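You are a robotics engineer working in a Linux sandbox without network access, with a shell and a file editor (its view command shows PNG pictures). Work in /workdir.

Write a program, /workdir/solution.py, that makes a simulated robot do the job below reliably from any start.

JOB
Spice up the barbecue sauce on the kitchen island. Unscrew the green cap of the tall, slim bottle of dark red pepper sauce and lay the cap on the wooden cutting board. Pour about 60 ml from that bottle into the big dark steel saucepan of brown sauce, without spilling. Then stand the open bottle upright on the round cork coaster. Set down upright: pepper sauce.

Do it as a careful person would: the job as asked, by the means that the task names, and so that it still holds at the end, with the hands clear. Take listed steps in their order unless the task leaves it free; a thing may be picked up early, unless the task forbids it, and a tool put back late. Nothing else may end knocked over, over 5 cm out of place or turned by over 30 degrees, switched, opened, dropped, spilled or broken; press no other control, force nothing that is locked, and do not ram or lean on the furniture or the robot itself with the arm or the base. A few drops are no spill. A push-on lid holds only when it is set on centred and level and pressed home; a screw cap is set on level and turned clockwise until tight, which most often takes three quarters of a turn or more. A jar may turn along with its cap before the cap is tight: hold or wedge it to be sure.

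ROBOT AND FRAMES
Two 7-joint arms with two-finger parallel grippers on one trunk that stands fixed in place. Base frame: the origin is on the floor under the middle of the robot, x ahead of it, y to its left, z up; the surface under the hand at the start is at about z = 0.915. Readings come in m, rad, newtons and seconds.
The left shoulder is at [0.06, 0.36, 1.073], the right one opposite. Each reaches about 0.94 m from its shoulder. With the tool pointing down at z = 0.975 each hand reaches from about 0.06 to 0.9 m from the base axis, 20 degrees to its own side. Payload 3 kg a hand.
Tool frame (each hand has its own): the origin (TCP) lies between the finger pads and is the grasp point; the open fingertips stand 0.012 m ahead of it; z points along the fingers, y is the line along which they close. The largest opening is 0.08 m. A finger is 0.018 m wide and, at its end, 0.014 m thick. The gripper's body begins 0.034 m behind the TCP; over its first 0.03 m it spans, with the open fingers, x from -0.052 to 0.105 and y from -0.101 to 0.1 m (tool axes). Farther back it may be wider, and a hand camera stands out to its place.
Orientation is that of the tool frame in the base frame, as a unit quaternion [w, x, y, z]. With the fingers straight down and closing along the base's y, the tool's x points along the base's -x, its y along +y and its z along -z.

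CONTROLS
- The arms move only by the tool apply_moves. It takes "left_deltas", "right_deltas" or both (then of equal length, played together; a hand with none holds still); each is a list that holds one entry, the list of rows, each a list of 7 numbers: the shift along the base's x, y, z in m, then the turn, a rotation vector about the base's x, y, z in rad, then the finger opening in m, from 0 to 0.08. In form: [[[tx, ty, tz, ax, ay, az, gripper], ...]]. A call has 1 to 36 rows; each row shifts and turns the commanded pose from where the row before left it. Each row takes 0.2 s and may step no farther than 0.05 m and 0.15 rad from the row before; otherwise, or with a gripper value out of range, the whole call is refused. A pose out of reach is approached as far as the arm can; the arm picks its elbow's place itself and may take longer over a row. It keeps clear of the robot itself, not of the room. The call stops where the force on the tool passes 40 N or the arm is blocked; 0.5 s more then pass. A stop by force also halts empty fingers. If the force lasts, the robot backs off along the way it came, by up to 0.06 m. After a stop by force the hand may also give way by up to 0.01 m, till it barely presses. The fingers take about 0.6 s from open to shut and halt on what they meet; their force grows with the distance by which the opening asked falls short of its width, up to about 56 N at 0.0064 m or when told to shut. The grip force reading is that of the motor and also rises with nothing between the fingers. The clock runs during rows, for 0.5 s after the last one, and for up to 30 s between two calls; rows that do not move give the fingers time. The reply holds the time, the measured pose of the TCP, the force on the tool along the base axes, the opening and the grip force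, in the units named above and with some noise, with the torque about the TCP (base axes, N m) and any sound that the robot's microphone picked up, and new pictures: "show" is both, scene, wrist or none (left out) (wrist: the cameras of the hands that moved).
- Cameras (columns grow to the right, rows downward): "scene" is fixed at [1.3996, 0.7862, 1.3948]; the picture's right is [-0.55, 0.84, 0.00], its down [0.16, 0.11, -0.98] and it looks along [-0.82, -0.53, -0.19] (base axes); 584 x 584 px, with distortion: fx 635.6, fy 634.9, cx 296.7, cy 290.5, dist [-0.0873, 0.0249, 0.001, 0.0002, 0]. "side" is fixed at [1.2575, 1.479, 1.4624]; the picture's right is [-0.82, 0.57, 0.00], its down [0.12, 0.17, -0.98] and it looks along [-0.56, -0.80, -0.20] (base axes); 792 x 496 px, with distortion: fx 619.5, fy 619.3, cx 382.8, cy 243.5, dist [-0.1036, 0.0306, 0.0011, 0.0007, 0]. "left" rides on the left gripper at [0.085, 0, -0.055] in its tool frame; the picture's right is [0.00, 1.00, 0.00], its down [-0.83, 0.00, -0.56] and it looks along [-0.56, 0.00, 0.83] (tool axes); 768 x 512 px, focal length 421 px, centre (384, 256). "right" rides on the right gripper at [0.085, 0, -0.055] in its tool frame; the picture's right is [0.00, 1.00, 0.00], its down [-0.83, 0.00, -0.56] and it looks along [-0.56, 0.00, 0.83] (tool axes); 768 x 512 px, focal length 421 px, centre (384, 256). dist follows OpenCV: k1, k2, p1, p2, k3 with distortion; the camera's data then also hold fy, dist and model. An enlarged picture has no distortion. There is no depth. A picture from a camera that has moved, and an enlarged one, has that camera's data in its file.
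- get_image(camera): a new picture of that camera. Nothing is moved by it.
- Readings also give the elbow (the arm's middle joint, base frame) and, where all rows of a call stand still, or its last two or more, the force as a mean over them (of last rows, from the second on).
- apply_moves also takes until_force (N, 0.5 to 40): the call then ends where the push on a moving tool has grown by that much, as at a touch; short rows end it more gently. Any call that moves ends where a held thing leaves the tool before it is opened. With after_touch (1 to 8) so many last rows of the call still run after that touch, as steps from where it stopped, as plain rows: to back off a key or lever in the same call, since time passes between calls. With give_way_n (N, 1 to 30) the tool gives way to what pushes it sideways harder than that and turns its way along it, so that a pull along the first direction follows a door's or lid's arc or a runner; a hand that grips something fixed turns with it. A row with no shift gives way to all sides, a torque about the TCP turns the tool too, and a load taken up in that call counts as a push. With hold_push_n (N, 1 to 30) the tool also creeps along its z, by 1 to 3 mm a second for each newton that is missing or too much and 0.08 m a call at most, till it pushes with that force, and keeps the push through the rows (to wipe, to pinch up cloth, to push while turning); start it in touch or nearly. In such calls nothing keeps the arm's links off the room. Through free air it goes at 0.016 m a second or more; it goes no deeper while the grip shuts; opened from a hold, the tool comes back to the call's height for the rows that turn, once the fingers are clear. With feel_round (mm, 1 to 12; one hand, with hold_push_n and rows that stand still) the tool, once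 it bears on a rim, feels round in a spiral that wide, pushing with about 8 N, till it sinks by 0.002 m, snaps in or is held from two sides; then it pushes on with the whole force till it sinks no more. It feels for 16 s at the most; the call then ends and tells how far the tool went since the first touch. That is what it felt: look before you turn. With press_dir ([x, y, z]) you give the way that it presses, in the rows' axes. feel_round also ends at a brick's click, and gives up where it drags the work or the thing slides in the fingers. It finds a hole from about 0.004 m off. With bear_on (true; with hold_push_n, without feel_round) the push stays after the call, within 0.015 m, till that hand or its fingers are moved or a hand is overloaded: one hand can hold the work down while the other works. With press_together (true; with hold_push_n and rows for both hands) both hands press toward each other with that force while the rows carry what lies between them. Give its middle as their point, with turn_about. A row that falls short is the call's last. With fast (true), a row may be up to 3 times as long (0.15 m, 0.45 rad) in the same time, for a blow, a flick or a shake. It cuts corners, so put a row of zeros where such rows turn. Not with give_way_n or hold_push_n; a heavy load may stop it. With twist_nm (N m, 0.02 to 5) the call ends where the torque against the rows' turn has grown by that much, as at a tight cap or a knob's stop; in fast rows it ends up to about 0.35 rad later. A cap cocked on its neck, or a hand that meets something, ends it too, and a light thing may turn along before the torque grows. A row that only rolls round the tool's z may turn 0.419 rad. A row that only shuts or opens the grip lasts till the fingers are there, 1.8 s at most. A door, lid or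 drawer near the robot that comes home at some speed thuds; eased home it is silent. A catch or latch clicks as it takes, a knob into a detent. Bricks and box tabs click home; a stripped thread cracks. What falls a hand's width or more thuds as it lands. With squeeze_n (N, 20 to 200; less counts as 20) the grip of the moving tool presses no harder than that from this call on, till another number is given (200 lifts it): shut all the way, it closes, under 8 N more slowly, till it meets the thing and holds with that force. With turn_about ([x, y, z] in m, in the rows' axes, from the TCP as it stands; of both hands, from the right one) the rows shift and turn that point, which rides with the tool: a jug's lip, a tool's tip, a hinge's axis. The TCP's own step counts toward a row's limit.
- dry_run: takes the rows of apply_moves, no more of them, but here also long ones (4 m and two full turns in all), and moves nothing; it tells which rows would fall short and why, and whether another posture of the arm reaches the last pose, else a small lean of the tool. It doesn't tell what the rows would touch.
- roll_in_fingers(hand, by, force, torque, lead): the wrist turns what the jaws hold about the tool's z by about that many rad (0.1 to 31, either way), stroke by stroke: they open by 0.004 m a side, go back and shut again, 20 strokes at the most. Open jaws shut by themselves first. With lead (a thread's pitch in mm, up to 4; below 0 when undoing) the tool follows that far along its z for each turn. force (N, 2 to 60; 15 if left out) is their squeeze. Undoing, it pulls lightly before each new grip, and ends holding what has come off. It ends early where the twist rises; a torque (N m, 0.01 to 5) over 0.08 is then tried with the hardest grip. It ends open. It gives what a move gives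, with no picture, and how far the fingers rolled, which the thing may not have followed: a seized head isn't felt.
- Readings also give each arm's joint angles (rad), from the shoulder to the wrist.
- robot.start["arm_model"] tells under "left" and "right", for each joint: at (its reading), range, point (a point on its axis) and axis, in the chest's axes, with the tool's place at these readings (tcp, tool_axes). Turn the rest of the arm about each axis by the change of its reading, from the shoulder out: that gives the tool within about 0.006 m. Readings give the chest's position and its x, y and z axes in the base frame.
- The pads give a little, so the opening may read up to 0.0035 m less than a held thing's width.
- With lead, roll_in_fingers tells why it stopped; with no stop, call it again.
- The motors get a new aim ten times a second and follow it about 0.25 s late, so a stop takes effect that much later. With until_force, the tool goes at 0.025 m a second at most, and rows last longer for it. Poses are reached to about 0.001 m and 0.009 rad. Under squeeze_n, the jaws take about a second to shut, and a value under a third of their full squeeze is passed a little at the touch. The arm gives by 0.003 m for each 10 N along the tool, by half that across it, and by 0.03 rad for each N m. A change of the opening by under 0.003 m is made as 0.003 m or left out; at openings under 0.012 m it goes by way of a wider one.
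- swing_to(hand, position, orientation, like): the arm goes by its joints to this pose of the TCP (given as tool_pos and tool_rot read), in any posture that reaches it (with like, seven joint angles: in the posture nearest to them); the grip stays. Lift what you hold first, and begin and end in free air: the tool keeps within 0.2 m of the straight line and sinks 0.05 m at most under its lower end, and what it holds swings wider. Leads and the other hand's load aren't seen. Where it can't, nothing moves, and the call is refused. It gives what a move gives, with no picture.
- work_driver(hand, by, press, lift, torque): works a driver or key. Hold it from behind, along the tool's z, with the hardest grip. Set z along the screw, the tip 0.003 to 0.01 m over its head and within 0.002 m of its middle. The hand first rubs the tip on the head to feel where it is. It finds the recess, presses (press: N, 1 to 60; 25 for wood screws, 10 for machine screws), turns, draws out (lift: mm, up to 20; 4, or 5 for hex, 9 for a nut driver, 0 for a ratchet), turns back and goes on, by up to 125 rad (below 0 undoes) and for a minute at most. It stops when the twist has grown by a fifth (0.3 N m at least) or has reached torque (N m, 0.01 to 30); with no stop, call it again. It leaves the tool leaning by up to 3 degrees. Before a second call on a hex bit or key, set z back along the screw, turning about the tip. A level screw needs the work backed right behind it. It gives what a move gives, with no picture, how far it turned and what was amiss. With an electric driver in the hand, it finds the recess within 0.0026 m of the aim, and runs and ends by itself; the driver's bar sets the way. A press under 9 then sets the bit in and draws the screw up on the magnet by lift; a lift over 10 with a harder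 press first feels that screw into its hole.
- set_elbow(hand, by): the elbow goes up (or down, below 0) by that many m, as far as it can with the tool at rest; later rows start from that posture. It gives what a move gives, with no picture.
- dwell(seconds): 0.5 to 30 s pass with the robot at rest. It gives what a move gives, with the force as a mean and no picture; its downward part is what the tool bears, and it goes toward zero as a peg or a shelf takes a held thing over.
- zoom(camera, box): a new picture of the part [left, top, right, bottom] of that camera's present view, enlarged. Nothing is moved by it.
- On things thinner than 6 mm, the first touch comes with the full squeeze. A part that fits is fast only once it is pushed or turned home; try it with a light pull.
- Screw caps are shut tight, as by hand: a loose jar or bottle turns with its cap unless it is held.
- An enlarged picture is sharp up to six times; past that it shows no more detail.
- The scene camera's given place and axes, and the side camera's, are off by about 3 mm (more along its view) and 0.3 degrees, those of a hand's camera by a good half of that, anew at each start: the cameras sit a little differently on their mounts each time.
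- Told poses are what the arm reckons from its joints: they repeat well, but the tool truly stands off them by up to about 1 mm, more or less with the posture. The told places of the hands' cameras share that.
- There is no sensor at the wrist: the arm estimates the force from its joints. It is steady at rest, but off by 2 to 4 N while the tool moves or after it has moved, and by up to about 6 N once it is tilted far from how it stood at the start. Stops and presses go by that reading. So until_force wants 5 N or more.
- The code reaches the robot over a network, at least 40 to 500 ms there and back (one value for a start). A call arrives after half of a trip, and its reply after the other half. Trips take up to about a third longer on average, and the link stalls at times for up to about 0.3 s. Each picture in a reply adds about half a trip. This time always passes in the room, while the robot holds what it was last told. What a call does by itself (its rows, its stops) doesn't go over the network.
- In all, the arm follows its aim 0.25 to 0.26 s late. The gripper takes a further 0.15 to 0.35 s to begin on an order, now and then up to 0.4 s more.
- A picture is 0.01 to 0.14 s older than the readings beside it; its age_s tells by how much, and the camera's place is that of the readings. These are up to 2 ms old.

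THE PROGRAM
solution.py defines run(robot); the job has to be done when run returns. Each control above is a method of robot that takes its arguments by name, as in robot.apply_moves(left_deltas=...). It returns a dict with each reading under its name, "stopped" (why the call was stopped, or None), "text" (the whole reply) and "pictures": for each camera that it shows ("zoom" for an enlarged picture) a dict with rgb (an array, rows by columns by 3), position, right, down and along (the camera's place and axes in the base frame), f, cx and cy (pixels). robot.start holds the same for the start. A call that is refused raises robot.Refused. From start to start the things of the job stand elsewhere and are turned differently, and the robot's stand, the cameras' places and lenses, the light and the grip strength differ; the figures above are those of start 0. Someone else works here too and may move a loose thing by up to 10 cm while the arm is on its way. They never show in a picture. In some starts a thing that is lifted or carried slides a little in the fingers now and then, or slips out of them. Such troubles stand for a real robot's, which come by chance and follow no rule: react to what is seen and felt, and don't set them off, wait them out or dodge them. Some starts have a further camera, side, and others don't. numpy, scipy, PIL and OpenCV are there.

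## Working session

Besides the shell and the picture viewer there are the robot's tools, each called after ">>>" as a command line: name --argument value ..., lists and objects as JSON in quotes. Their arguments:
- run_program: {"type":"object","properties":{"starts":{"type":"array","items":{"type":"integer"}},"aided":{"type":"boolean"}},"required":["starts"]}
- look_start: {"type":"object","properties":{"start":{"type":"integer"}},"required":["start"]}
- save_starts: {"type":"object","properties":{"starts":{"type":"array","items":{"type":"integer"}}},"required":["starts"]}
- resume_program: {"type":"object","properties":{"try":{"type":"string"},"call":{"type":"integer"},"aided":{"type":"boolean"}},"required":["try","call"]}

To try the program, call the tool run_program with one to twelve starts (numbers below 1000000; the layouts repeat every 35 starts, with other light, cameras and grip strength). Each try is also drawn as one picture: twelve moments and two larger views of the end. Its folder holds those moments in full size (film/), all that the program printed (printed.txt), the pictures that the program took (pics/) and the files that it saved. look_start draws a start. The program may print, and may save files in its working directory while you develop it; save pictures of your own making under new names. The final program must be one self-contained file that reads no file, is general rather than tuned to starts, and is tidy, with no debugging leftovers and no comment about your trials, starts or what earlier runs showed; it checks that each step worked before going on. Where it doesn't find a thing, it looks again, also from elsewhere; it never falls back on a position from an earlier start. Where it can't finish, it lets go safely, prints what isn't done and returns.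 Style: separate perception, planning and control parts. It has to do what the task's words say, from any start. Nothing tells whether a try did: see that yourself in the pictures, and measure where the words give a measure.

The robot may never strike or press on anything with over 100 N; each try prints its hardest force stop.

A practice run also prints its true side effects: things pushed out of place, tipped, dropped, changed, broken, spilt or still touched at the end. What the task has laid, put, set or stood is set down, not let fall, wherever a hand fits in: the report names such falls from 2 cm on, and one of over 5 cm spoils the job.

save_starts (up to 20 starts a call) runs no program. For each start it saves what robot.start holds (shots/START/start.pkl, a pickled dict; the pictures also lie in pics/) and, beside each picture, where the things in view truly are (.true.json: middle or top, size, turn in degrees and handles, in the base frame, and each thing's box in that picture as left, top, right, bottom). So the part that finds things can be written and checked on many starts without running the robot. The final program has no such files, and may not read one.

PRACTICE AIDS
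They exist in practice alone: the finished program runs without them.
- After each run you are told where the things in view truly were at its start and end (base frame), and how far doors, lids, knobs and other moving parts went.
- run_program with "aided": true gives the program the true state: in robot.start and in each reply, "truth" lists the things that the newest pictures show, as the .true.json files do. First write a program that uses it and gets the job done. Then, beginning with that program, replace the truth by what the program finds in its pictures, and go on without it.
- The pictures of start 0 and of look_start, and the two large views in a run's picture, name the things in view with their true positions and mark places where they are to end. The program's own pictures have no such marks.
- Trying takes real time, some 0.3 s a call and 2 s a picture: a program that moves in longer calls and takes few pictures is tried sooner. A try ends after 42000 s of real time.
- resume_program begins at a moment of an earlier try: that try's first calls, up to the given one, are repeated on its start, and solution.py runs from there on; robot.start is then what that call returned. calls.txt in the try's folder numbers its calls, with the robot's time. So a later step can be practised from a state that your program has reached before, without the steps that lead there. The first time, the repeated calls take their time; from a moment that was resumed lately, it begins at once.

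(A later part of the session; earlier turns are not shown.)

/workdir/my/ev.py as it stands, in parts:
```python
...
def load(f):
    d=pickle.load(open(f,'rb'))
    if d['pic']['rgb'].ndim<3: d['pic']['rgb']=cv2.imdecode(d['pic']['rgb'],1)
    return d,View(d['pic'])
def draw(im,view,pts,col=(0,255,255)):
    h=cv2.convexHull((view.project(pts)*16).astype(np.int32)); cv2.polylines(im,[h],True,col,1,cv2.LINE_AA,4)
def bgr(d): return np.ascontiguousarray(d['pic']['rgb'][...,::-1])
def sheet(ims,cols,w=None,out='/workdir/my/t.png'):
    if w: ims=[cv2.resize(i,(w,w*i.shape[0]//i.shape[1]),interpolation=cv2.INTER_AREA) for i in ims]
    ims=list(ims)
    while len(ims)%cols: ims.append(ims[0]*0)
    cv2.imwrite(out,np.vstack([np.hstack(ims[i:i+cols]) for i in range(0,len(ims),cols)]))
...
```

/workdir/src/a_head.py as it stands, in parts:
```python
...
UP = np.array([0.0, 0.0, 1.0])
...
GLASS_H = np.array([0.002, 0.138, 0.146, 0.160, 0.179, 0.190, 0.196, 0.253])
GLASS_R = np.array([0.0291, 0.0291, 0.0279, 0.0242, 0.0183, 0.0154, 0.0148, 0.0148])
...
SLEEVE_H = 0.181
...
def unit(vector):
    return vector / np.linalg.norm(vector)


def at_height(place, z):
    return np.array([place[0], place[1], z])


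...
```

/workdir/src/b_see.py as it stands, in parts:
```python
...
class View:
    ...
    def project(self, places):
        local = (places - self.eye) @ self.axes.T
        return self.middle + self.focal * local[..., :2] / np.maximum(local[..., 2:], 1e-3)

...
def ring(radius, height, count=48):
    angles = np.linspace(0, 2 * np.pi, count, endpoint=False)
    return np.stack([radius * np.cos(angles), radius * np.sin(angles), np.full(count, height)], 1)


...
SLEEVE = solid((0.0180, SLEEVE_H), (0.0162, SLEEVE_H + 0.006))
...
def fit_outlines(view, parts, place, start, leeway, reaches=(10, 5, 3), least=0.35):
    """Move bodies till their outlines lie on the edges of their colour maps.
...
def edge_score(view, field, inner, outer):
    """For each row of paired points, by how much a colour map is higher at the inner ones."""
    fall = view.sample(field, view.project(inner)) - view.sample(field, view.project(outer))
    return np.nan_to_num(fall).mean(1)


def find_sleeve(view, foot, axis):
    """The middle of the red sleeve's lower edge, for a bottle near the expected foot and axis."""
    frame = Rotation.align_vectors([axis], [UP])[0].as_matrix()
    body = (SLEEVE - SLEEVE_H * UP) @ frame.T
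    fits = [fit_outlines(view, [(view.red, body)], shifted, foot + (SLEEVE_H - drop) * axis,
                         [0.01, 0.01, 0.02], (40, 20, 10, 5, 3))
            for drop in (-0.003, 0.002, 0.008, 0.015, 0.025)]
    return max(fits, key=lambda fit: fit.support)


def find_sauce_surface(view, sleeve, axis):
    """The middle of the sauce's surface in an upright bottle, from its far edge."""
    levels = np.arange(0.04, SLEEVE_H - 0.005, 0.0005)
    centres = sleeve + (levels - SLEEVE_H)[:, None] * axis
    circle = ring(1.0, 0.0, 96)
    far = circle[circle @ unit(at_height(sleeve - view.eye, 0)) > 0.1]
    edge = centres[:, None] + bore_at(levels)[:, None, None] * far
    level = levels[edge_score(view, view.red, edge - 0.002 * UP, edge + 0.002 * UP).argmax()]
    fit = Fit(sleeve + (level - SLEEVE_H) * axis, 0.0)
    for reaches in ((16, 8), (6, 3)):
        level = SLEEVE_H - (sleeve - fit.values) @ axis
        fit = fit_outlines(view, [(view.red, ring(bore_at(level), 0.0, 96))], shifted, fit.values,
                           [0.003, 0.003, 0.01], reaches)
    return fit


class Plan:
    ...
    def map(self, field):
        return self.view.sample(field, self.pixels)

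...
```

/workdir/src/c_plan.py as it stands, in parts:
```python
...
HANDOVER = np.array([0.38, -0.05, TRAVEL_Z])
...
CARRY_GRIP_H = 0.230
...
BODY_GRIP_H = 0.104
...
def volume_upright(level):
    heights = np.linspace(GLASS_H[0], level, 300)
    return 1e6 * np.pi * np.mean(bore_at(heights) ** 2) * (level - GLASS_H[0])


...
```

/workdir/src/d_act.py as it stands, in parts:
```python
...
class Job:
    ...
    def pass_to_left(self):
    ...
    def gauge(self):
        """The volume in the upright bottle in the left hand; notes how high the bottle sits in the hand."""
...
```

```bash
cd /workdir && cat my/mk.sh my/spy.py my/rep.py my/ev.py my/dview.py; ls runs | tail -40
```

```text
#!/bin/bash
cd /workdir; cat src/a_head.py src/b_see.py src/c_plan.py src/d_act.py > my/clean.py
if [ "$1" = final ]; then cp my/clean.py solution.py; else cat my/clean.py my/spy.py > solution.py; fi
python -c "import solution" && wc -l solution.py


# ---------------- development wrapper (not part of the final program) ----------------
import pickle, inspect, time as _time, traceback
np.set_printoptions(precision=4, suppress=True, linewidth=250, legacy='1.25')
def _log(*a):
    with open('log.txt', 'a') as f: print(*a, file=f)
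def _caller():
    names = [f.function for f in inspect.stack()[2:9]]
    steps = [n for n in names if n in Job.__dict__ and n not in ('search', '__init__')]
    return '.'.join(steps[::-1]) or names[0]
class _Spy:
    def __init__(s, robot):
        s.r = robot; s.start = {k: v for k, v in robot.start.items() if k != 'truth'}; s.Refused = robot.Refused
        s.T = {}; s.st = dict(robot.start); s.n = 0; s.calls = 0; s.see(robot.start)
    def see(s, r):
        for t in r.get('truth', []):
            n = t['name']
            if n == 'lid': n = 'cap' if t['size'][2] == .03 else 'lid'
            old = s.T.get(n)
            if old and n in ('cork coaster', 'steel saucepan', 'wooden cutting board', 'tomato', 'wooden spoon', 'whiskey bottle', 'glass measuring jug', 'cookbook', 'pig-shaped vase') and np.abs(np.array(old['centre']) - t['centre']).max() > .003: _log('!!! MOVED', n, old['centre'], t['centre'])
            s.T[n] = t
    def pose(s, h):
        w, x, y, z = s.st[h + '_tool_rot']; return np.array(s.st[h + '_tool_pos']), Rotation.from_quat([x, y, z, w]).as_matrix()
    def __getattr__(s, name):
        def call(**k):
            r = getattr(s.r, name)(**k); s.see(r); s.calls += 1; who = _caller()
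            if name == 'get_image':
                c = k['camera']; p = dict(r['pictures'][c]); p['rgb'] = cv2.imencode('.png', p['rgb'])[1]; s.n += 1
                seen = [t['name'] for t in r.get('truth', [])]
                pickle.dump(dict(pic=p, cam=c, T=dict(s.T), seen=seen, pose={h: s.pose(h) for h in ('left', 'right')}, width={h: s.st[h + '_width'] for h in ('left', 'right')}), open(f'd_{s.n:02d}_{who}.pkl', 'wb'))
                b = s.T.get('pepper sauce bottle'); extra = ''
                if b and 'pepper sauce bottle' in seen:
                    pp, R = s.pose(c); extra = f"bottle {b['centre']} tilt {b.get('tilt')} inhand {np.round((np.array(b['centre']) - pp) @ R * 1e3)}"
                if 'cap' in s.T and 'lid' in seen: pp, R = s.pose(c); extra += f" cap {np.round((np.array(s.T['cap']['centre']) - pp) @ R * 1e3)} t{s.T['cap'].get('tilt')}"
                _log(f'   #{s.calls} pic{s.n} {c} {who}', extra)
            else:
                s.st.update(r); st = s.st
                h = k.get('hand') or ('right' if 'right_deltas' in k else 'left')
                heard = [l for l in st['text'].split('\n') if 'sound' in l or 'heard' in l or 'micro' in l or 'rolled' in l or 'strokes' in l or 'short' in l]
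                _log(f"#{s.calls} {st['time_s']:6.1f} {who} {name[:5]} {h[0]} p{st[h + '_tool_pos']} q{np.round(st[h + '_joint angles'], 2).tolist()} F{st[h + '_ft_force']} w{st[h + '_width']} g{st[h + '_finger_force']} {st['stopped'] or ''}", *heard)
            return {k: v for k, v in r.items() if k != 'truth'}
        return call
def _wrap(name, owner=None):
    f = getattr(owner, name) if owner else globals()[name]
    def g(*a, **k):
        r = f(*a, **k); _log('      ', name, '->', r if name != 'tilts' else (a[1:], a[0].lag, max(r))); return r
    setattr(owner, name, g) if owner else globals().__setitem__(name, g)
for _n in [n for n in list(globals()) if n.startswith(('find_', 'choose_', 'room_at'))]: _wrap(_n)
_wrap('gauge', Job); _wrap('tilts', Flow)
_run = run
def run(robot):
    try:
        spy = _Spy(robot); _run(spy)
        for c in ('right', 'left', 'scene'): spy.see(robot.get_image(camera=c))
        T = spy.T; b, c, k, bd = (T.get(n) for n in ('pepper sauce bottle', 'cork coaster', 'cap', 'wooden cutting board'))
        _log('END bottle-coaster', np.round((np.array(b['centre']) - c['centre']) * 1e3), 'tilt', b['tilt'], 'cap-board', np.round((np.array(k['centre']) - bd['centre']) * 1e3), 'tilt', k['tilt'])
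    except Exception: _log(traceback.format_exc()); raise
import sys,glob,re
for run in sorted(glob.glob(sys.argv[1]),key=lambda r:int(r.split('start')[1])):
    L=open(run+'/log.txt').read().split('\n'); out=[]
    P=[i for i,l in enumerate(L) if 'tilts ->' in l]; G=[(i,float(l.split('->')[1])) for i,l in enumerate(L) if 'gauge ->' in l]
    pr=[]
    for i in P:
        (V,w),lag,m=eval(L[i].split('->')[1]); nx=[g for j,g in G if j>i]
        if nx: pr.append('%.0f/%.0f'%(V-nx[0],w))
    V0=eval(L[P[0]].split('->')[1])[0][0] if P else 0
    none=[re.search(r'pic(\d+) \w+ (\S+)',next(x for x in L[i::-1] if ' pic' in x)).group(1)+':'+l.split()[0][5:] for i,l in enumerate(L) if '-> None' in l]
    stops=[l.split()[0]+' '+l.split()[2].split('.')[0]+':'+l.split(' g')[1][5:70] for l in L if l.startswith('#') and len(l.split(' g')[1].split())>1 and 'changed by as much' not in l and 'come off' not in l]
    tl=max([float(m.group(1)) for l in L for m in [re.search(r'tilt (\d+) inhand',l)] if m and 'pour_portion' not in l]+[0])
    print(run[5:],'V0 %.0f'%V0,pr,'None',none,'maxtilt',tl,[l for l in L if l.startswith('END')],'\n   ' if stops or any('MOVED' in l for l in L) else '',stops or '',[l for l in L if 'MOVED' in l] or '',open(run+'/printed.txt').read().strip())
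import sys,pickle,glob,numpy as np,cv2
np.set_printoptions(precision=4,suppress=True,linewidth=200,legacy='1.25')
exec(''.join(open(f'/workdir/src/{n}.py').read() for n in ('a_head','b_see','c_plan')))
def load(f):
    d=pickle.load(open(f,'rb'))
    if d['pic']['rgb'].ndim<3: d['pic']['rgb']=cv2.imdecode(d['pic']['rgb'],1)
    return d,View(d['pic'])
def draw(im,view,pts,col=(0,255,255)):
    h=cv2.convexHull((view.project(pts)*16).astype(np.int32)); cv2.polylines(im,[h],True,col,1,cv2.LINE_AA,4)
def bgr(d): return np.ascontiguousarray(d['pic']['rgb'][...,::-1])
def sheet(ims,cols,w=None,out='/workdir/my/t.png'):
    if w: ims=[cv2.resize(i,(w,w*i.shape[0]//i.shape[1]),interpolation=cv2.INTER_AREA) for i in ims]
    ims=list(ims)
    while len(ims)%cols: ims.append(ims[0]*0)
    cv2.imwrite(out,np.vstack([np.hstack(ims[i:i+cols]) for i in range(0,len(ims),cols)]))
def pan_true(d):
    t=d['T']['steel saucepan']; a=np.radians(t['yaw']); return np.array(t['centre'][:2])-.0835*np.array([np.cos(a),np.sin(a)])
import sys,pickle,cv2,numpy as np
out,cols,w=sys.argv[1],int(sys.argv[2]),int(sys.argv[3]); ims=[]
for f in sys.argv[4:]:
    im=pickle.load(open(f,'rb'))['pic']['rgb']; im=(cv2.imdecode(im,1) if im.ndim<3 else im)[...,::-1]; im=cv2.resize(im,(w,w*2//3),interpolation=cv2.INTER_AREA)
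    cv2.putText(im,f.replace('runs/','').replace('.pkl',''),(3,14),0,0.45,(0,255,0),1); ims.append(im)
while len(ims)%cols: ims.append(ims[0]*0)
cv2.imwrite(out,np.vstack([np.hstack(ims[i:i+cols]) for i in range(0,len(ims),cols)]))
003_start0
004_start0
005_start0
006_start0
007_start0
008_start0
009_start1
009_start22
009_start3
009_start30
010_start0
010_start1
010_start2
010_start4
010_start5
010_start6
011_start0
011_start10
011_start11
011_start12
011_start4
011_start7
011_start8
011_start9
012_start13
012_start14
012_start15
012_start16
012_start17
012_start18
012_start19
012_start20
012_start21
012_start8
```

```bash
cd /workdir && for s in 8 13 14 15 16 17 18 19 20 21; do echo "== $s"; grep -A1 -E "pic[0-9]+ left pass_to_left|pic[0-9]+ left unscrew_cap" runs/012_start$s/log.txt | grep -v '^--' | cut -c1-220; done; ls runs/012_start16 runs/012_start19
```

```text
== 8
   #22 pic9 left pass_to_left bottle [0.377, -0.05, 1.297] tilt 0 inhand [13.  4. 61.] cap [128.   5.  61.] t0
       find_sleeve -> Fit(values=array([ 0.3748, -0.0473,  1.3533]), support=0.6)
   #27 pic10 left unscrew_cap.foot_in_left.gauge bottle [0.38, -0.051, 1.296] tilt 2 inhand [21.  1.  2.] cap [136.   4.   3.] t2
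       find_sleeve -> Fit(values=array([ 0.3764, -0.0506,  1.3521]), support=0.85)
== 13
   #22 pic9 left pass_to_left bottle [0.382, -0.05, 1.297] tilt 0 inhand [12. -0. 59.] cap [127.  -0.  59.] t0
       find_sleeve -> Fit(values=array([ 0.3829, -0.0459,  1.3532]), support=0.5777777777777777)
   #27 pic10 left unscrew_cap.foot_in_left.gauge bottle [0.381, -0.05, 1.295] tilt 0 inhand [20.  0.  1.] cap [135.  -1.   0.] t0
       find_sleeve -> Fit(values=array([ 0.3821, -0.0475,  1.3517]), support=0.5666666666666667)
== 14
   #22 pic9 left pass_to_left bottle [0.379, -0.052, 1.297] tilt 1 inhand [13.  1. 61.] cap [128.   2.  61.] t1
       find_sleeve -> Fit(values=array([ 0.3778, -0.0511,  1.3517]), support=0.6)
   #27 pic10 left unscrew_cap.foot_in_left.gauge bottle [0.38, -0.051, 1.296] tilt 1 inhand [22.  1.  2.] cap [137.   3.   3.] t1
       find_sleeve -> Fit(values=array([ 0.3775, -0.0533,  1.3506]), support=0.9107142857142857)
== 15
   #22 pic9 left pass_to_left bottle [0.381, -0.049, 1.297] tilt 0 inhand [12. -0. 59.] cap [127.  -0.  59.] t0
       find_sleeve -> Fit(values=array([ 0.3801, -0.0485,  1.3511]), support=0.6)
   #27 pic10 left unscrew_cap.foot_in_left.gauge bottle [0.381, -0.049, 1.296] tilt 0 inhand [22.  0.  0.] cap [137.   0.   0.] t0
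       find_sleeve -> Fit(values=array([ 0.3797, -0.0501,  1.3502]), support=0.5666666666666667)
== 16
   #22 pic9 left pass_to_left bottle [0.38, -0.051, 1.297] tilt 0 inhand [13.  1. 61.] cap [128.   2.  61.] t0
       find_sleeve -> Fit(values=array([ 0.3957, -0.0083,  1.3347]), support=0.6)
   #27 pic10 left unscrew_cap.foot_in_left.gauge bottle [0.381, -0.051, 1.296] tilt 0 inhand [39. -0.  3.] cap [154.   1.   2.] t0
       find_sleeve -> Fit(values=array([ 0.3877, -0.0308,  1.3225]), support=0.37777777777777777)
   #29 pic11 left unscrew_cap.foot_in_left.gauge bottle [0.381, -0.051, 1.296] tilt 0 inhand [38. -0.  3.] cap [153.   1.   2.] t0
       find_sleeve -> Fit(values=array([ 0.3876, -0.0303,  1.3225]), support=0.45555555555555555)
   #31 pic12 left unscrew_cap.foot_in_left.gauge bottle [0.381, -0.051, 1.296] tilt 0 inhand [38. -0.  3.] cap [153.   1.   2.] t0
       find_sleeve -> Fit(values=array([ 0.3878, -0.0315,  1.3222]), support=0.37777777777777777)
== 17
   #22 pic9 left pass_to_left bottle [0.379, -0.05, 1.297] tilt 1 inhand [13.  2. 60.] cap [128.   1.  60.] t1
       find_sleeve -> Fit(values=array([ 0.3932, -0.0071,  1.3354]), support=0.5888888888888889)
   #27 pic10 left unscrew_cap.foot_in_left.gauge bottle [0.381, -0.051, 1.296] tilt 0 inhand [39.  0.  2.] cap [154.   0.   0.] t0
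       find_sleeve -> Fit(values=array([ 0.3863, -0.0298,  1.3249]), support=0.5222222222222223)
   #29 pic11 left unscrew_cap.foot_in_left.gauge bottle [0.381, -0.051, 1.296] tilt 0 inhand [39.  0.  2.] cap [154.   0.   1.] t0
       find_sleeve -> Fit(values=array([ 0.3861, -0.0307,  1.3245]), support=0.4666666666666667)
   #31 pic12 left unscrew_cap.foot_in_left.gauge bottle [0.381, -0.051, 1.296] tilt 0 inhand [39.  0.  2.] cap [154.   0.   1.] t0
       find_sleeve -> Fit(values=array([ 0.3856, -0.0311,  1.3245]), support=0.4222222222222222)
== 18
   #22 pic9 left pass_to_left bottle [0.38, -0.052, 1.296] tilt 0 inhand [12. -0. 61.] cap [127.  -1.  60.] t0
       find_sleeve -> Fit(values=array([ 0.3802, -0.0485,  1.3497]), support=0.6111111111111112)
   #27 pic10 left unscrew_cap.foot_in_left.gauge bottle [0.38, -0.051, 1.295] tilt 0 inhand [23.  0.  2.] cap [138.  -1.   2.] t0
       find_sleeve -> Fit(values=array([ 0.3794, -0.0501,  1.3487]), support=0.7285714285714285)
== 19
   #22 pic9 left pass_to_left bottle [0.381, -0.049, 1.296] tilt 0 inhand [11.  1. 58.] cap [126.   1.  58.] t0
       find_sleeve -> Fit(values=array([ 0.3823, -0.0464,  1.3516]), support=0.5888888888888889)
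   #27 pic10 left unscrew_cap.foot_in_left.gauge bottle [0.382, -0.049, 1.295] tilt 0 inhand [21. -0.  0.] cap [136.   0.   1.] t0
       find_sleeve -> Fit(values=array([ 0.3829, -0.047 ,  1.3505]), support=0.5333333333333333)
== 20
   #22 pic9 left pass_to_left bottle [0.377, -0.051, 1.296] tilt 1 inhand [12.  3. 62.] cap [127.   1.  60.] t1
       find_sleeve -> Fit(values=array([ 0.3777, -0.0497,  1.3504]), support=0.6)
   #27 pic10 left unscrew_cap.foot_in_left.gauge bottle [0.38, -0.053, 1.296] tilt 1 inhand [23. -0.  4.] cap [138.   1.   3.] t1
       find_sleeve -> Fit(values=array([ 0.3791, -0.0531,  1.3495]), support=0.8360655737704918)
== 21
   #22 pic9 left pass_to_left bottle [0.381, -0.051, 1.297] tilt 0 inhand [12. -1. 59.] cap [127.  -1.  59.] t0
       find_sleeve -> Fit(values=array([ 0.3811, -0.0503,  1.3515]), support=0.6)
   #27 pic10 left unscrew_cap.foot_in_left.gauge bottle [0.381, -0.051, 1.295] tilt 0 inhand [21. -1.  2.] cap [136.  -0.   2.] t0
       find_sleeve -> Fit(values=array([ 0.3856, -0.0349,  1.3284]), support=0.5777777777777777)
   #29 pic11 left unscrew_cap.foot_in_left.gauge bottle [0.381, -0.051, 1.295] tilt 0 inhand [21. -1.  2.] cap [136.  -1.   2.] t0
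       find_sleeve -> Fit(values=array([ 0.3857, -0.0348,  1.3285]), support=0.5888888888888889)
   #31 pic12 left unscrew_cap.foot_in_left.gauge bottle [0.381, -0.051, 1.295] tilt 0 inhand [21. -1.  2.] cap [136.  -1.   2.] t0
       find_sleeve -> Fit(values=array([ 0.3806, -0.0514,  1.35  ]), support=0.5666666666666667)
runs/012_start16:
calls.txt
d_01_survey.pkl
d_02_survey.pkl
d_03_survey.pkl
d_04_survey.pkl
d_05_lift_bottle.pkl
d_06_lift_bottle.grip_from_above.pkl
d_07_lift_bottle.grip_from_above.pkl
d_08_lift_bottle.grip_from_above.pkl
d_09_pass_to_left.pkl
d_10_unscrew_cap.foot_in_left.gauge.pkl
d_11_unscrew_cap.foot_in_left.gauge.pkl
d_12_unscrew_cap.foot_in_left.gauge.pkl
film
film.png
log.txt
pics
printed.txt
solution.py

runs/012_start19:
calls.txt
d_01_survey.pkl
d_02_survey.pkl
d_03_survey.pkl
d_04_survey.pkl
d_05_lift_bottle.pkl
d_06_lift_bottle.grip_from_above.pkl
d_07_lift_bottle.grip_from_above.pkl
d_08_lift_bottle.grip_from_above.pkl
d_09_pass_to_left.pkl
d_10_unscrew_cap.foot_in_left.gauge.pkl
d_11_lay_cap.pkl
d_12_lay_cap.pkl
d_13_lay_cap.pkl
d_14_pour.look_for_pan.pkl
d_15_pour.gauge.pkl
d_16_pour.pour_portion.look_for_pan.pkl
d_17_pour.pour_portion.pkl
d_18_pour.gauge.pkl
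d_19_pour.pour_portion.look_for_pan.pkl
d_20_pour.pour_portion.pkl
d_21_pour.gauge.pkl
d_22_pour.pour_portion.look_for_pan.pkl
d_23_pour.pour_portion.pkl
d_24_pour.gauge.pkl
d_25_pass_to_right.foot_in_left.gauge.pkl
d_26_pass_to_right.pkl
d_27_pass_to_right.grip_from_above.pkl
d_28_pass_to_right.grip_from_above.pkl
d_29_stand_bottle.lower_onto_coaster.pkl
d_30_stand_bottle.lower_onto_coaster.pkl
d_31_stand_bottle.lower_onto_coaster.pkl
d_32_stand_bottle.lower_onto_coaster.pkl
d_33_stand_bottle.lower_onto_coaster.pkl
d_34_stand_bottle.lower_onto_coaster.pkl
d_35_stand_bottle.lower_onto_coaster.pkl
d_36_stand_bottle.lower_onto_coaster.pkl
d_37_stand_bottle.lower_onto_coaster.pkl
d_38_stand_bottle.lower_onto_coaster.pkl
d_39_stand_bottle.lower_onto_coaster.pkl
d_40_stand_bottle.lower_onto_coaster.pkl
d_41_stand_bottle.lower_onto_coaster.pkl
d_42_stand_bottle.lower_onto_coaster.pkl
d_43_stand_bottle.lower_onto_coaster.pkl
d_44_stand_bottle.lower_onto_coaster.pkl
d_45_stand_bottle.lower_onto_coaster.pkl
d_46_stand_bottle.lower_onto_coaster.pkl
d_47_stand_bottle.lower_onto_coaster.pkl
d_48_stand_bottle.lower_onto_coaster.pkl
d_49_stand_bottle.lower_onto_coaster.pkl
d_50_stand_bottle.lower_onto_coaster.pkl
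d_51_stand_bottle.lower_onto_coaster.pkl
d_52_stand_bottle.lower_onto_coaster.pkl
d_53_stand_bottle.lower_onto_coaster.pkl
film
film.png
log.txt
pics
printed.txt
solution.py
```

```bash
cd /workdir && python my/dview.py my/t.png 4 480 $(ls runs/012_start{8,13,14,15,16,17,18,19,20,21}/d_*pass_to_left.pkl runs/011_start{0,9}/d_*pass_to_left.pkl)
```

```text
(no output)
```

View /workdir/my/t.png

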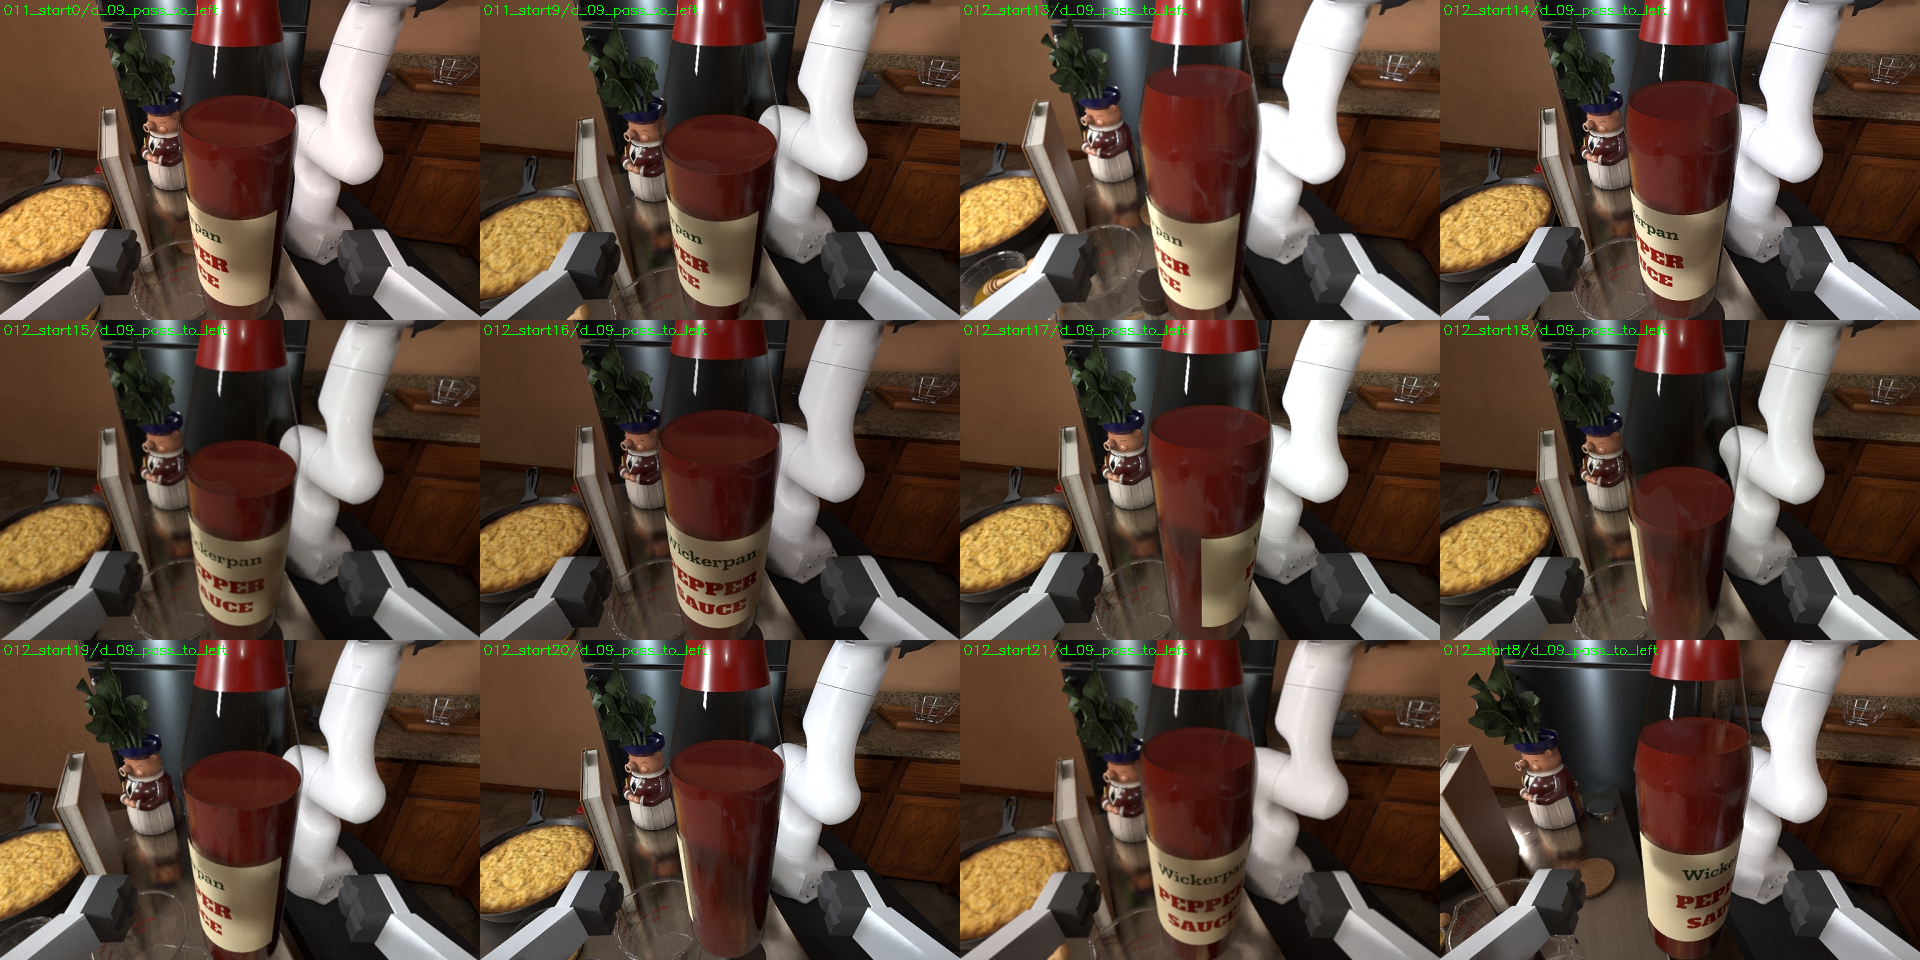

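```bash
cd /workdir && python - <<'E'
import re
s=open('src/b_see.py').read()
a=s.index('def find_sleeve'); b=s.index('def find_sauce_surface')
s=s[:a]+'''def find_sleeve(view, foot, axis):
    """The middle of the red sleeve's lower edge, for an upright bottle near the expected foot and axis."""
    centres = foot + (SLEEVE_H + np.arange(-0.04, 0.02, 0.001))[:, None] * axis
    circle = ring(SLEEVE[0, 0], 0.0)
    edge = centres[:, None] + circle[circle @ unit(at_height(view.eye - foot, 0)) > 0.01]
    start = centres[edge_score(view, view.red, edge + 0.002 * UP, edge - 0.002 * UP).argmax()]
    return fit_outlines(view, [(view.red, SLEEVE - SLEEVE_H * UP)], shifted, start, [0.01, 0.01, 0.01], (32, 16, 8, 5, 3))


'''+s[b:]
open('src/b_see.py','w').write(s)
E
cat my/t15.py; cat > my/t17.py <<'E'
exec(open('/workdir/my/ev.py').read())
from multiprocessing import Pool
def one(f):
    d,v=load(f); p,R=d['pose']['left']
    b=d['T']['pepper sauce bottle']; tr=np.array(b['centre'])+[0,0,.054]
    if 'gauge' in f: fit=find_sleeve(v,p-BODY_GRIP_H*R[:,0],R[:,0]); s=find_sauce_surface(v,fit.values,R[:,0]); V=volume_upright(SLEEVE_H-np.linalg.norm(fit.values-s.values)); ss=s.support
    else: fit=find_sleeve(v,HANDOVER-CARRY_GRIP_H*UP,UP); V=0; ss=0
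    return f,np.round((fit.values-tr)*1e3,1),fit.support,ss,V,(tr-p)@R[:,0]
fs=sorted(glob.glob(sys.argv[1]+'/d_*pass_to_left.pkl')+glob.glob(sys.argv[1]+'/d_*gauge.pkl'))
with Pool(8) as P: out=P.map(one,fs)
E_=np.array([o[1] for o in out]); print(len(out),'median',np.median(E_,0),'mad',np.median(abs(E_-np.median(E_,0)),0))
for o in out:
    if abs(o[1][2]-np.median(E_[:,2]))>2.2 or np.hypot(*o[1][:2])>7 or o[2]<.5 or (o[4] and o[3]<.35): print(o[0][5:],o[1],'%.2f %.2f V %.0f up %.3f'%o[2:])
E
python my/t17.py 'runs/01*'
```

```text
exec(open('/workdir/my/ev.py').read())
res={}
for run in sorted(glob.glob(sys.argv[1])):
    rows=[]
    for f in sorted(glob.glob(run+'/d_*pour.gauge*')):
        d,v=load(f); p,R=d['pose']['left']; ax=R[:,0]
        s=find_sleeve(v,p-BODY_GRIP_H*ax,ax); u=find_sauce_surface(v,s.values,ax)
        t=(np.array(d['T']['pepper sauce bottle']['centre'])-p)@R*1e3
        sl=(s.values-p)@R*1e3; su=(u.values-p)@R*1e3
        rows.append([t[0]-126.2+181,sl[0]-(t[0]-126.2+181),sl[2]-t[2],su[2]-t[2],s.support,u.support,volume_upright(SLEEVE_H-np.linalg.norm(s.values-u.values))])
    if not rows: continue
    a=np.array(rows); res[run]=a
    print(run[5:],'h',np.round(a[:,0]).astype(int),'ex',np.round(a[:,1],1),'ez',np.round(a[:,2],1),'su',np.round(a[:,3],1),'sup %.2f %.2f'%(a[:,4].min(),a[:,5].min()),np.round(a[:,6],1))
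print(np.mean([a.mean(0) for a in res.values()],0))
pickle.dump(res,open('my/gauges.pkl','wb'))
152 median [-0.7  0.   0.8] mad [1.  1.2 1.1]
010_start0/d_12_pass_to_left.pkl [ 0.1 -1.2 -2.6] 0.28 0.00 V 0 up 0.039
010_start1/d_12_pass_to_left.pkl [-18.9   1.4   5.9] 0.63 0.00 V 0 up 0.040
010_start2/d_12_pass_to_left.pkl [  1.8  -4.1 -18.3] 0.21 0.00 V 0 up 0.040
010_start2/d_14_pass_to_left.gauge.pkl [-9.1 -5.3 -2.4] 0.81 0.58 V 283 up 0.080
010_start5/d_18_pass_to_left.pkl [ -4.   -3.9 -14.1] 0.21 0.00 V 0 up 0.038
010_start6/d_12_pass_to_left.pkl [-23.5   1.4   9.3] 0.50 0.00 V 0 up 0.040
011_start10/d_09_pass_to_left.pkl [ 0.1  0.9 -2.1] 0.60 0.00 V 0 up 0.067
011_start10/d_10_unscrew_cap.foot_in_left.gauge.pkl [-2.   1.3 -2.6] 0.91 0.61 V 311 up 0.080
011_start10/d_15_pour.gauge.pkl [-1.6  0.2 -2.9] 0.91 0.90 V 309 up 0.080
011_start10/d_18_pour.gauge.pkl [-1.3  0.1 -2.9] 0.91 0.65 V 271 up 0.080
011_start10/d_21_pour.gauge.pkl [-1.6 -0.1 -2.5] 0.91 0.74 V 255 up 0.080
011_start10/d_24_pour.gauge.pkl [-1.5  0.  -2.8] 0.89 0.77 V 254 up 0.080
011_start10/d_25_pass_to_right.foot_in_left.gauge.pkl [-1.4  1.5 -1.7] 0.93 0.48 V 254 up 0.080
011_start12/d_26_pass_to_right.foot_in_left.gauge.pkl [-1.4 -0.6  2.4] 0.44 0.49 V 297 up 0.066
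011_start7/d_15_pour.gauge.pkl [0.1 1.7 3.2] 0.58 0.84 V 310 up 0.073
012_start16/d_09_pass_to_left.pkl [2.7 7.1 4.6] 0.58 0.00 V 0 up 0.067
012_start16/d_10_unscrew_cap.foot_in_left.gauge.pkl [  0.8   2.6 -51.6] 0.00 0.00 V 180 up 0.093
012_start16/d_11_unscrew_cap.foot_in_left.gauge.pkl [  0.8   2.7 -48.5] 0.00 0.00 V 172 up 0.093
012_start16/d_12_unscrew_cap.foot_in_left.gauge.pkl [  0.8   2.8 -48.5] 0.00 0.00 V 172 up 0.092
012_start17/d_09_pass_to_left.pkl [0.  7.1 4.9] 0.58 0.00 V 0 up 0.067
012_start17/d_10_unscrew_cap.foot_in_left.gauge.pkl [  5.4  20.5 -25.3] 0.47 0.00 V 357 up 0.093
012_start17/d_11_unscrew_cap.foot_in_left.gauge.pkl [  5.6  21.4 -25.2] 0.49 0.00 V 358 up 0.093
012_start17/d_12_unscrew_cap.foot_in_left.gauge.pkl [  5.2  20.3 -25.4] 0.44 0.00 V 359 up 0.093
012_start8/d_10_unscrew_cap.foot_in_left.gauge.pkl [-9.5 -5.9  0.2] 0.47 0.53 V 349 up 0.075
```

```bash
cd /workdir && cat > my/t18.py <<'E'
exec(open('/workdir/my/ev.py').read())
ims=[]
for f in sys.argv[1:]:
    d,v=load(f); p,R=d['pose']['left']; b=d['T']['pepper sauce bottle']; tr=np.array(b['centre'])+[0,0,.054]
    print(f,b['size'],v.focal,v.middle,(v.eye-p)@R)
    fit=find_sleeve(v,p-BODY_GRIP_H*R[:,0],R[:,0]) if 'gauge' in f else find_sleeve(v,HANDOVER-CARRY_GRIP_H*UP,UP)
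    im=bgr(d); draw(im,v,fit.values+SLEEVE-SLEEVE_H*UP); draw(im,v,tr+SLEEVE-SLEEVE_H*UP,(0,255,0))
    ims.append(cv2.resize(im[:200,234:534],None,fx=2,fy=2))
sheet(ims,3)
E
python my/t18.py runs/012_start{16,17,15}/d_09* runs/012_start8/d_10* runs/011_start10/d_15* runs/011_start12/d_26*
```

```text
runs/012_start16/d_09_pass_to_left.pkl [0.058, 0.058, 0.253] 420.6 [383.5 255.5] [ 0.0869  0.0008 -0.0534]
runs/012_start17/d_09_pass_to_left.pkl [0.058, 0.058, 0.253] 420.6 [383.5 255.5] [ 0.0859  0.0004 -0.0537]
runs/012_start15/d_09_pass_to_left.pkl [0.058, 0.058, 0.253] 420.6 [383.5 255.5] [ 0.0853  0.0006 -0.0535]
runs/012_start8/d_10_unscrew_cap.foot_in_left.gauge.pkl [0.058, 0.058, 0.253] 420.6 [383.5 255.5] [ 0.0861  0.0007 -0.054 ]
runs/011_start10/d_15_pour.gauge.pkl [0.058, 0.058, 0.253] 420.6 [383.5 255.5] [ 0.0858  0.0005 -0.0541]
runs/011_start12/d_26_pass_to_right.foot_in_left.gauge.pkl [0.058, 0.058, 0.253] 420.6 [383.5 255.5] [ 0.086   0.0003 -0.054 ]
```

View /workdir/my/t.png

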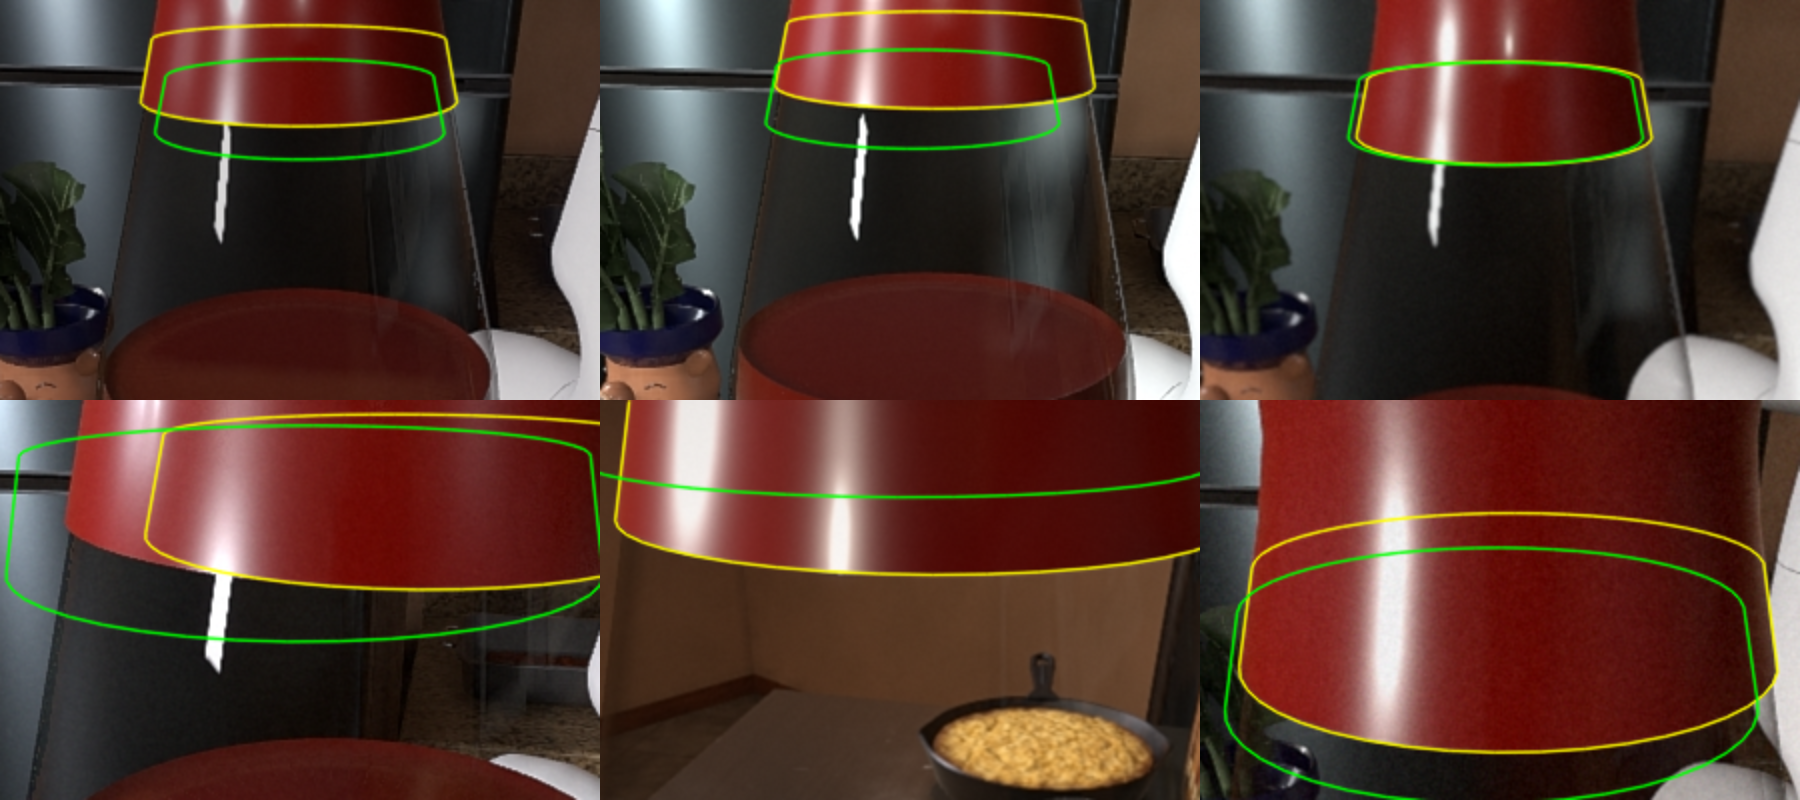

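```bash
cd /workdir && cat > my/t19.py <<'E'
exec(open('/workdir/my/ev.py').read())
ims=[]
for f in sys.argv[1:]:
    d,v=load(f); p,R=d['pose']['left']; b=d['T']['pepper sauce bottle']; ft=np.array(b['centre'])-[0,0,.1265]
    im=bgr(d); print(f,{k:x for k,x in d['pic'].items() if k!='rgb'},p)
    for h,r in zip(GLASS_H,GLASS_R): draw(im,v,ft+ring(r,h),(0,255,0))
    for sy in (-1,1):
        for q in ([.009,sy*.04,.012],[-.009,sy*.04,.012],[.009,sy*.04,-.008]): cv2.circle(im,tuple(v.project(p+R@q).round().astype(int).tolist()),3,(0,255,255),-1)
    ims.append(im)
sheet(ims,2)
E
python my/t19.py runs/012_start{16,17,15,14}/d_09*
```

```text
runs/012_start16/d_09_pass_to_left.pkl {'position': array([0.4192, 0.0566, 1.3708]), 'right': array([-0.9395,  0.3424,  0.0004]), 'down': array([ 0.1927,  0.5299, -0.8259]), 'along': array([-0.283 , -0.7759, -0.5638]), 'f': 420.6, 'cx': 384.0, 'cy': 256.0, 'age_s': 0.106} [0.4016 0.0062 1.2839]
runs/012_start17/d_09_pass_to_left.pkl {'position': array([0.4192, 0.0563, 1.3694]), 'right': array([-0.94  ,  0.3414, -0.0014]), 'down': array([ 0.1931,  0.5285, -0.8267]), 'along': array([-0.2815, -0.7773, -0.5626]), 'f': 420.6, 'cx': 384.0, 'cy': 256.0, 'age_s': 0.046} [0.4013 0.0057 1.2835]
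runs/012_start15/d_09_pass_to_left.pkl {'position': array([0.4187, 0.0567, 1.3707]), 'right': array([-0.9404,  0.34  ,  0.0015]), 'down': array([ 0.19  ,  0.5291, -0.8271]), 'along': array([-0.2819, -0.7774, -0.5622]), 'f': 420.6, 'cx': 384.0, 'cy': 256.0, 'age_s': 0.101} [0.401  0.0062 1.2854]
runs/012_start14/d_09_pass_to_left.pkl {'position': array([0.4186, 0.0558, 1.3699]), 'right': array([-0.9393,  0.3431, -0.001 ]), 'down': array([ 0.1939,  0.5282, -0.8267]), 'along': array([-0.2832, -0.7768, -0.5626]), 'f': 420.6, 'cx': 384.0, 'cy': 256.0, 'age_s': 0.03} [0.401  0.0052 1.2838]
```

View /workdir/my/t.png

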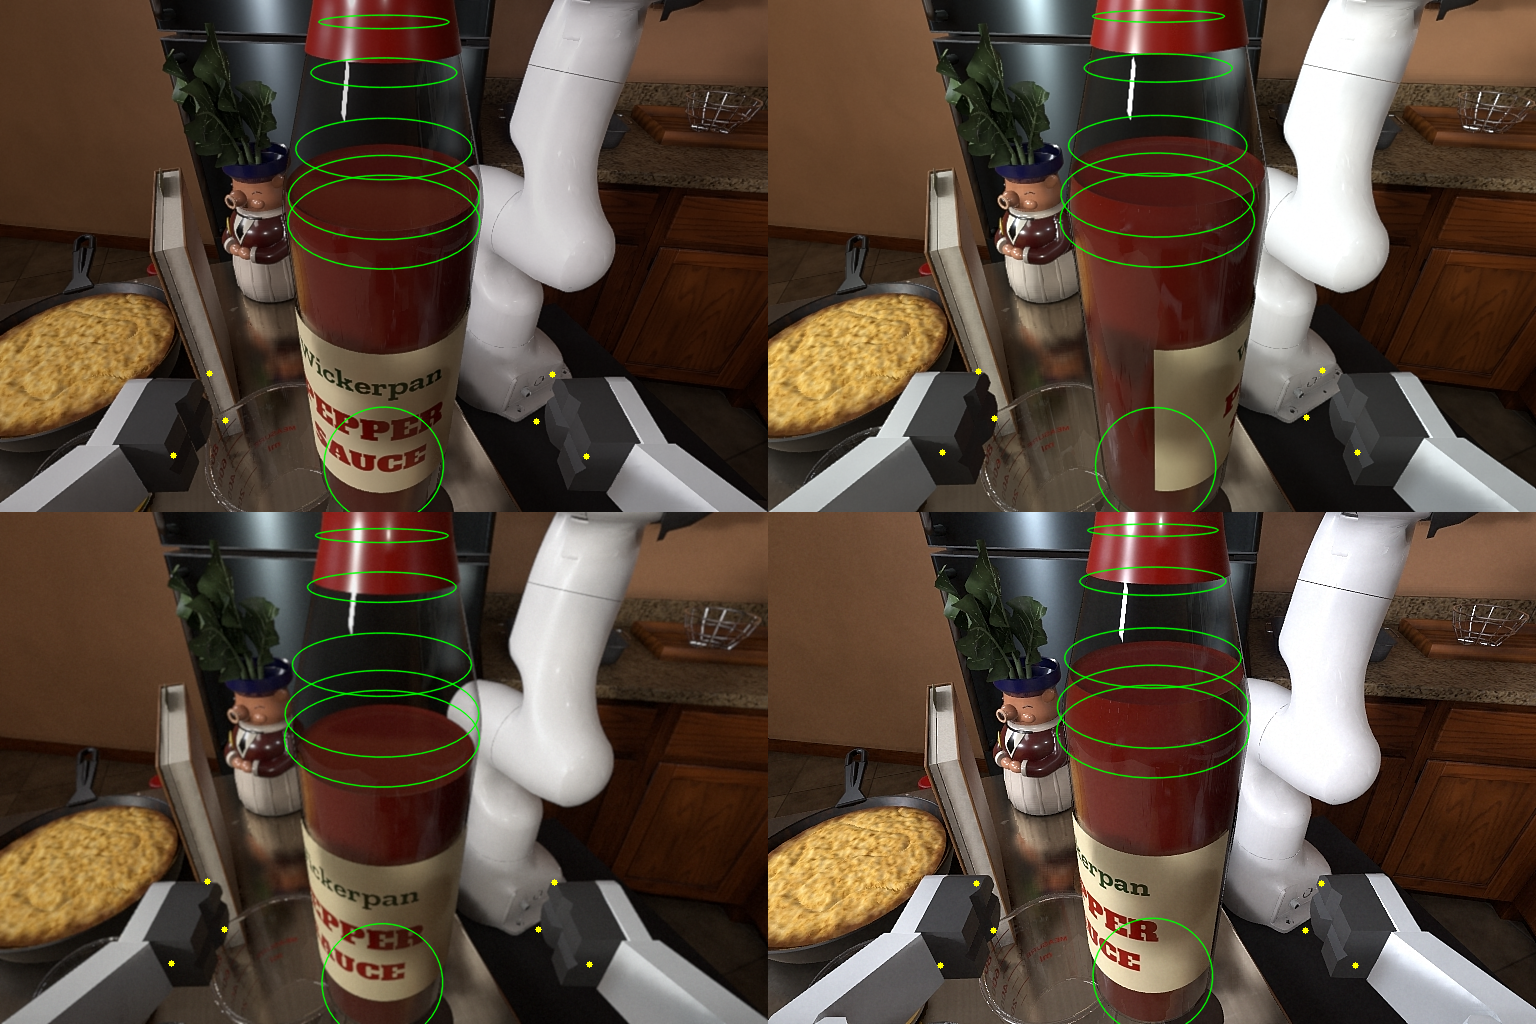

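```bash
cd /workdir && python - <<'E'
s=open('src/b_see.py').read()
a=s.index('    return fit_outlines(view, [(view.red, SLEEVE - SLEEVE_H * UP)]'); b=s.index('def find_sauce_surface')
s=s[:a]+'''    fits = [fit_outlines(view, [(view.red, SLEEVE - SLEEVE_H * UP)], shifted, start + aside * view.axes[0],
                         [0.01, 0.01, 0.01], (40, 20, 10, 5, 3)) for aside in (0.0, -0.004, 0.004)]
    return max(fits, key=lambda fit: fit.support)


'''+s[b:]
open('src/b_see.py','w').write(s)
E
python my/t17.py 'runs/01[12]*'; python my/dview.py my/t.png 4 480 runs/012_start19/d_{29,30,31,32,33}* runs/012_start18/d_{26,27,28,29}* runs/012_start13/d_*lower*
```

```text
124 median [-0.7   0.25  0.9 ] mad [0.9  1.3  1.15]
011_start10/d_09_pass_to_left.pkl [ 0.2  1.6 -2. ] 0.61 0.00 V 0 up 0.067
011_start10/d_10_unscrew_cap.foot_in_left.gauge.pkl [-2.   1.3 -2.6] 0.91 0.60 V 311 up 0.080
011_start10/d_15_pour.gauge.pkl [-1.6  0.2 -2.9] 0.91 0.90 V 309 up 0.080
011_start10/d_18_pour.gauge.pkl [-1.3  0.1 -2.9] 0.91 0.65 V 271 up 0.080
011_start10/d_21_pour.gauge.pkl [-1.6 -0.1 -2.5] 0.91 0.74 V 255 up 0.080
011_start10/d_24_pour.gauge.pkl [-1.5  0.  -2.8] 0.89 0.77 V 254 up 0.080
011_start10/d_25_pass_to_right.foot_in_left.gauge.pkl [-1.4  1.5 -1.7] 0.93 0.48 V 254 up 0.080
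011_start11/d_10_unscrew_cap.foot_in_left.gauge.pkl [ 1.2 -1.3 -1.4] 0.82 0.57 V 313 up 0.078
011_start12/d_26_pass_to_right.foot_in_left.gauge.pkl [-1.4 -0.7  2.4] 0.47 0.49 V 297 up 0.066
011_start7/d_15_pour.gauge.pkl [0.1 1.7 3.2] 0.58 0.84 V 310 up 0.073
012_start16/d_09_pass_to_left.pkl [2.7 7.2 4.6] 0.58 0.00 V 0 up 0.067
012_start16/d_10_unscrew_cap.foot_in_left.gauge.pkl [  0.8   2.6 -51.6] 0.00 0.00 V 180 up 0.093
012_start16/d_11_unscrew_cap.foot_in_left.gauge.pkl [  0.8   2.7 -48.5] 0.00 0.00 V 172 up 0.093
012_start16/d_12_unscrew_cap.foot_in_left.gauge.pkl [  0.8   2.8 -48.5] 0.00 0.00 V 172 up 0.092
012_start17/d_09_pass_to_left.pkl [0.  7.1 4.9] 0.58 0.00 V 0 up 0.067
012_start17/d_10_unscrew_cap.foot_in_left.gauge.pkl [  5.6  21.5 -25.1] 0.51 0.00 V 361 up 0.093
012_start17/d_11_unscrew_cap.foot_in_left.gauge.pkl [  5.7  21.5 -25.2] 0.49 0.00 V 358 up 0.093
012_start17/d_12_unscrew_cap.foot_in_left.gauge.pkl [  5.6  21.6 -25.1] 0.48 0.00 V 358 up 0.093
```

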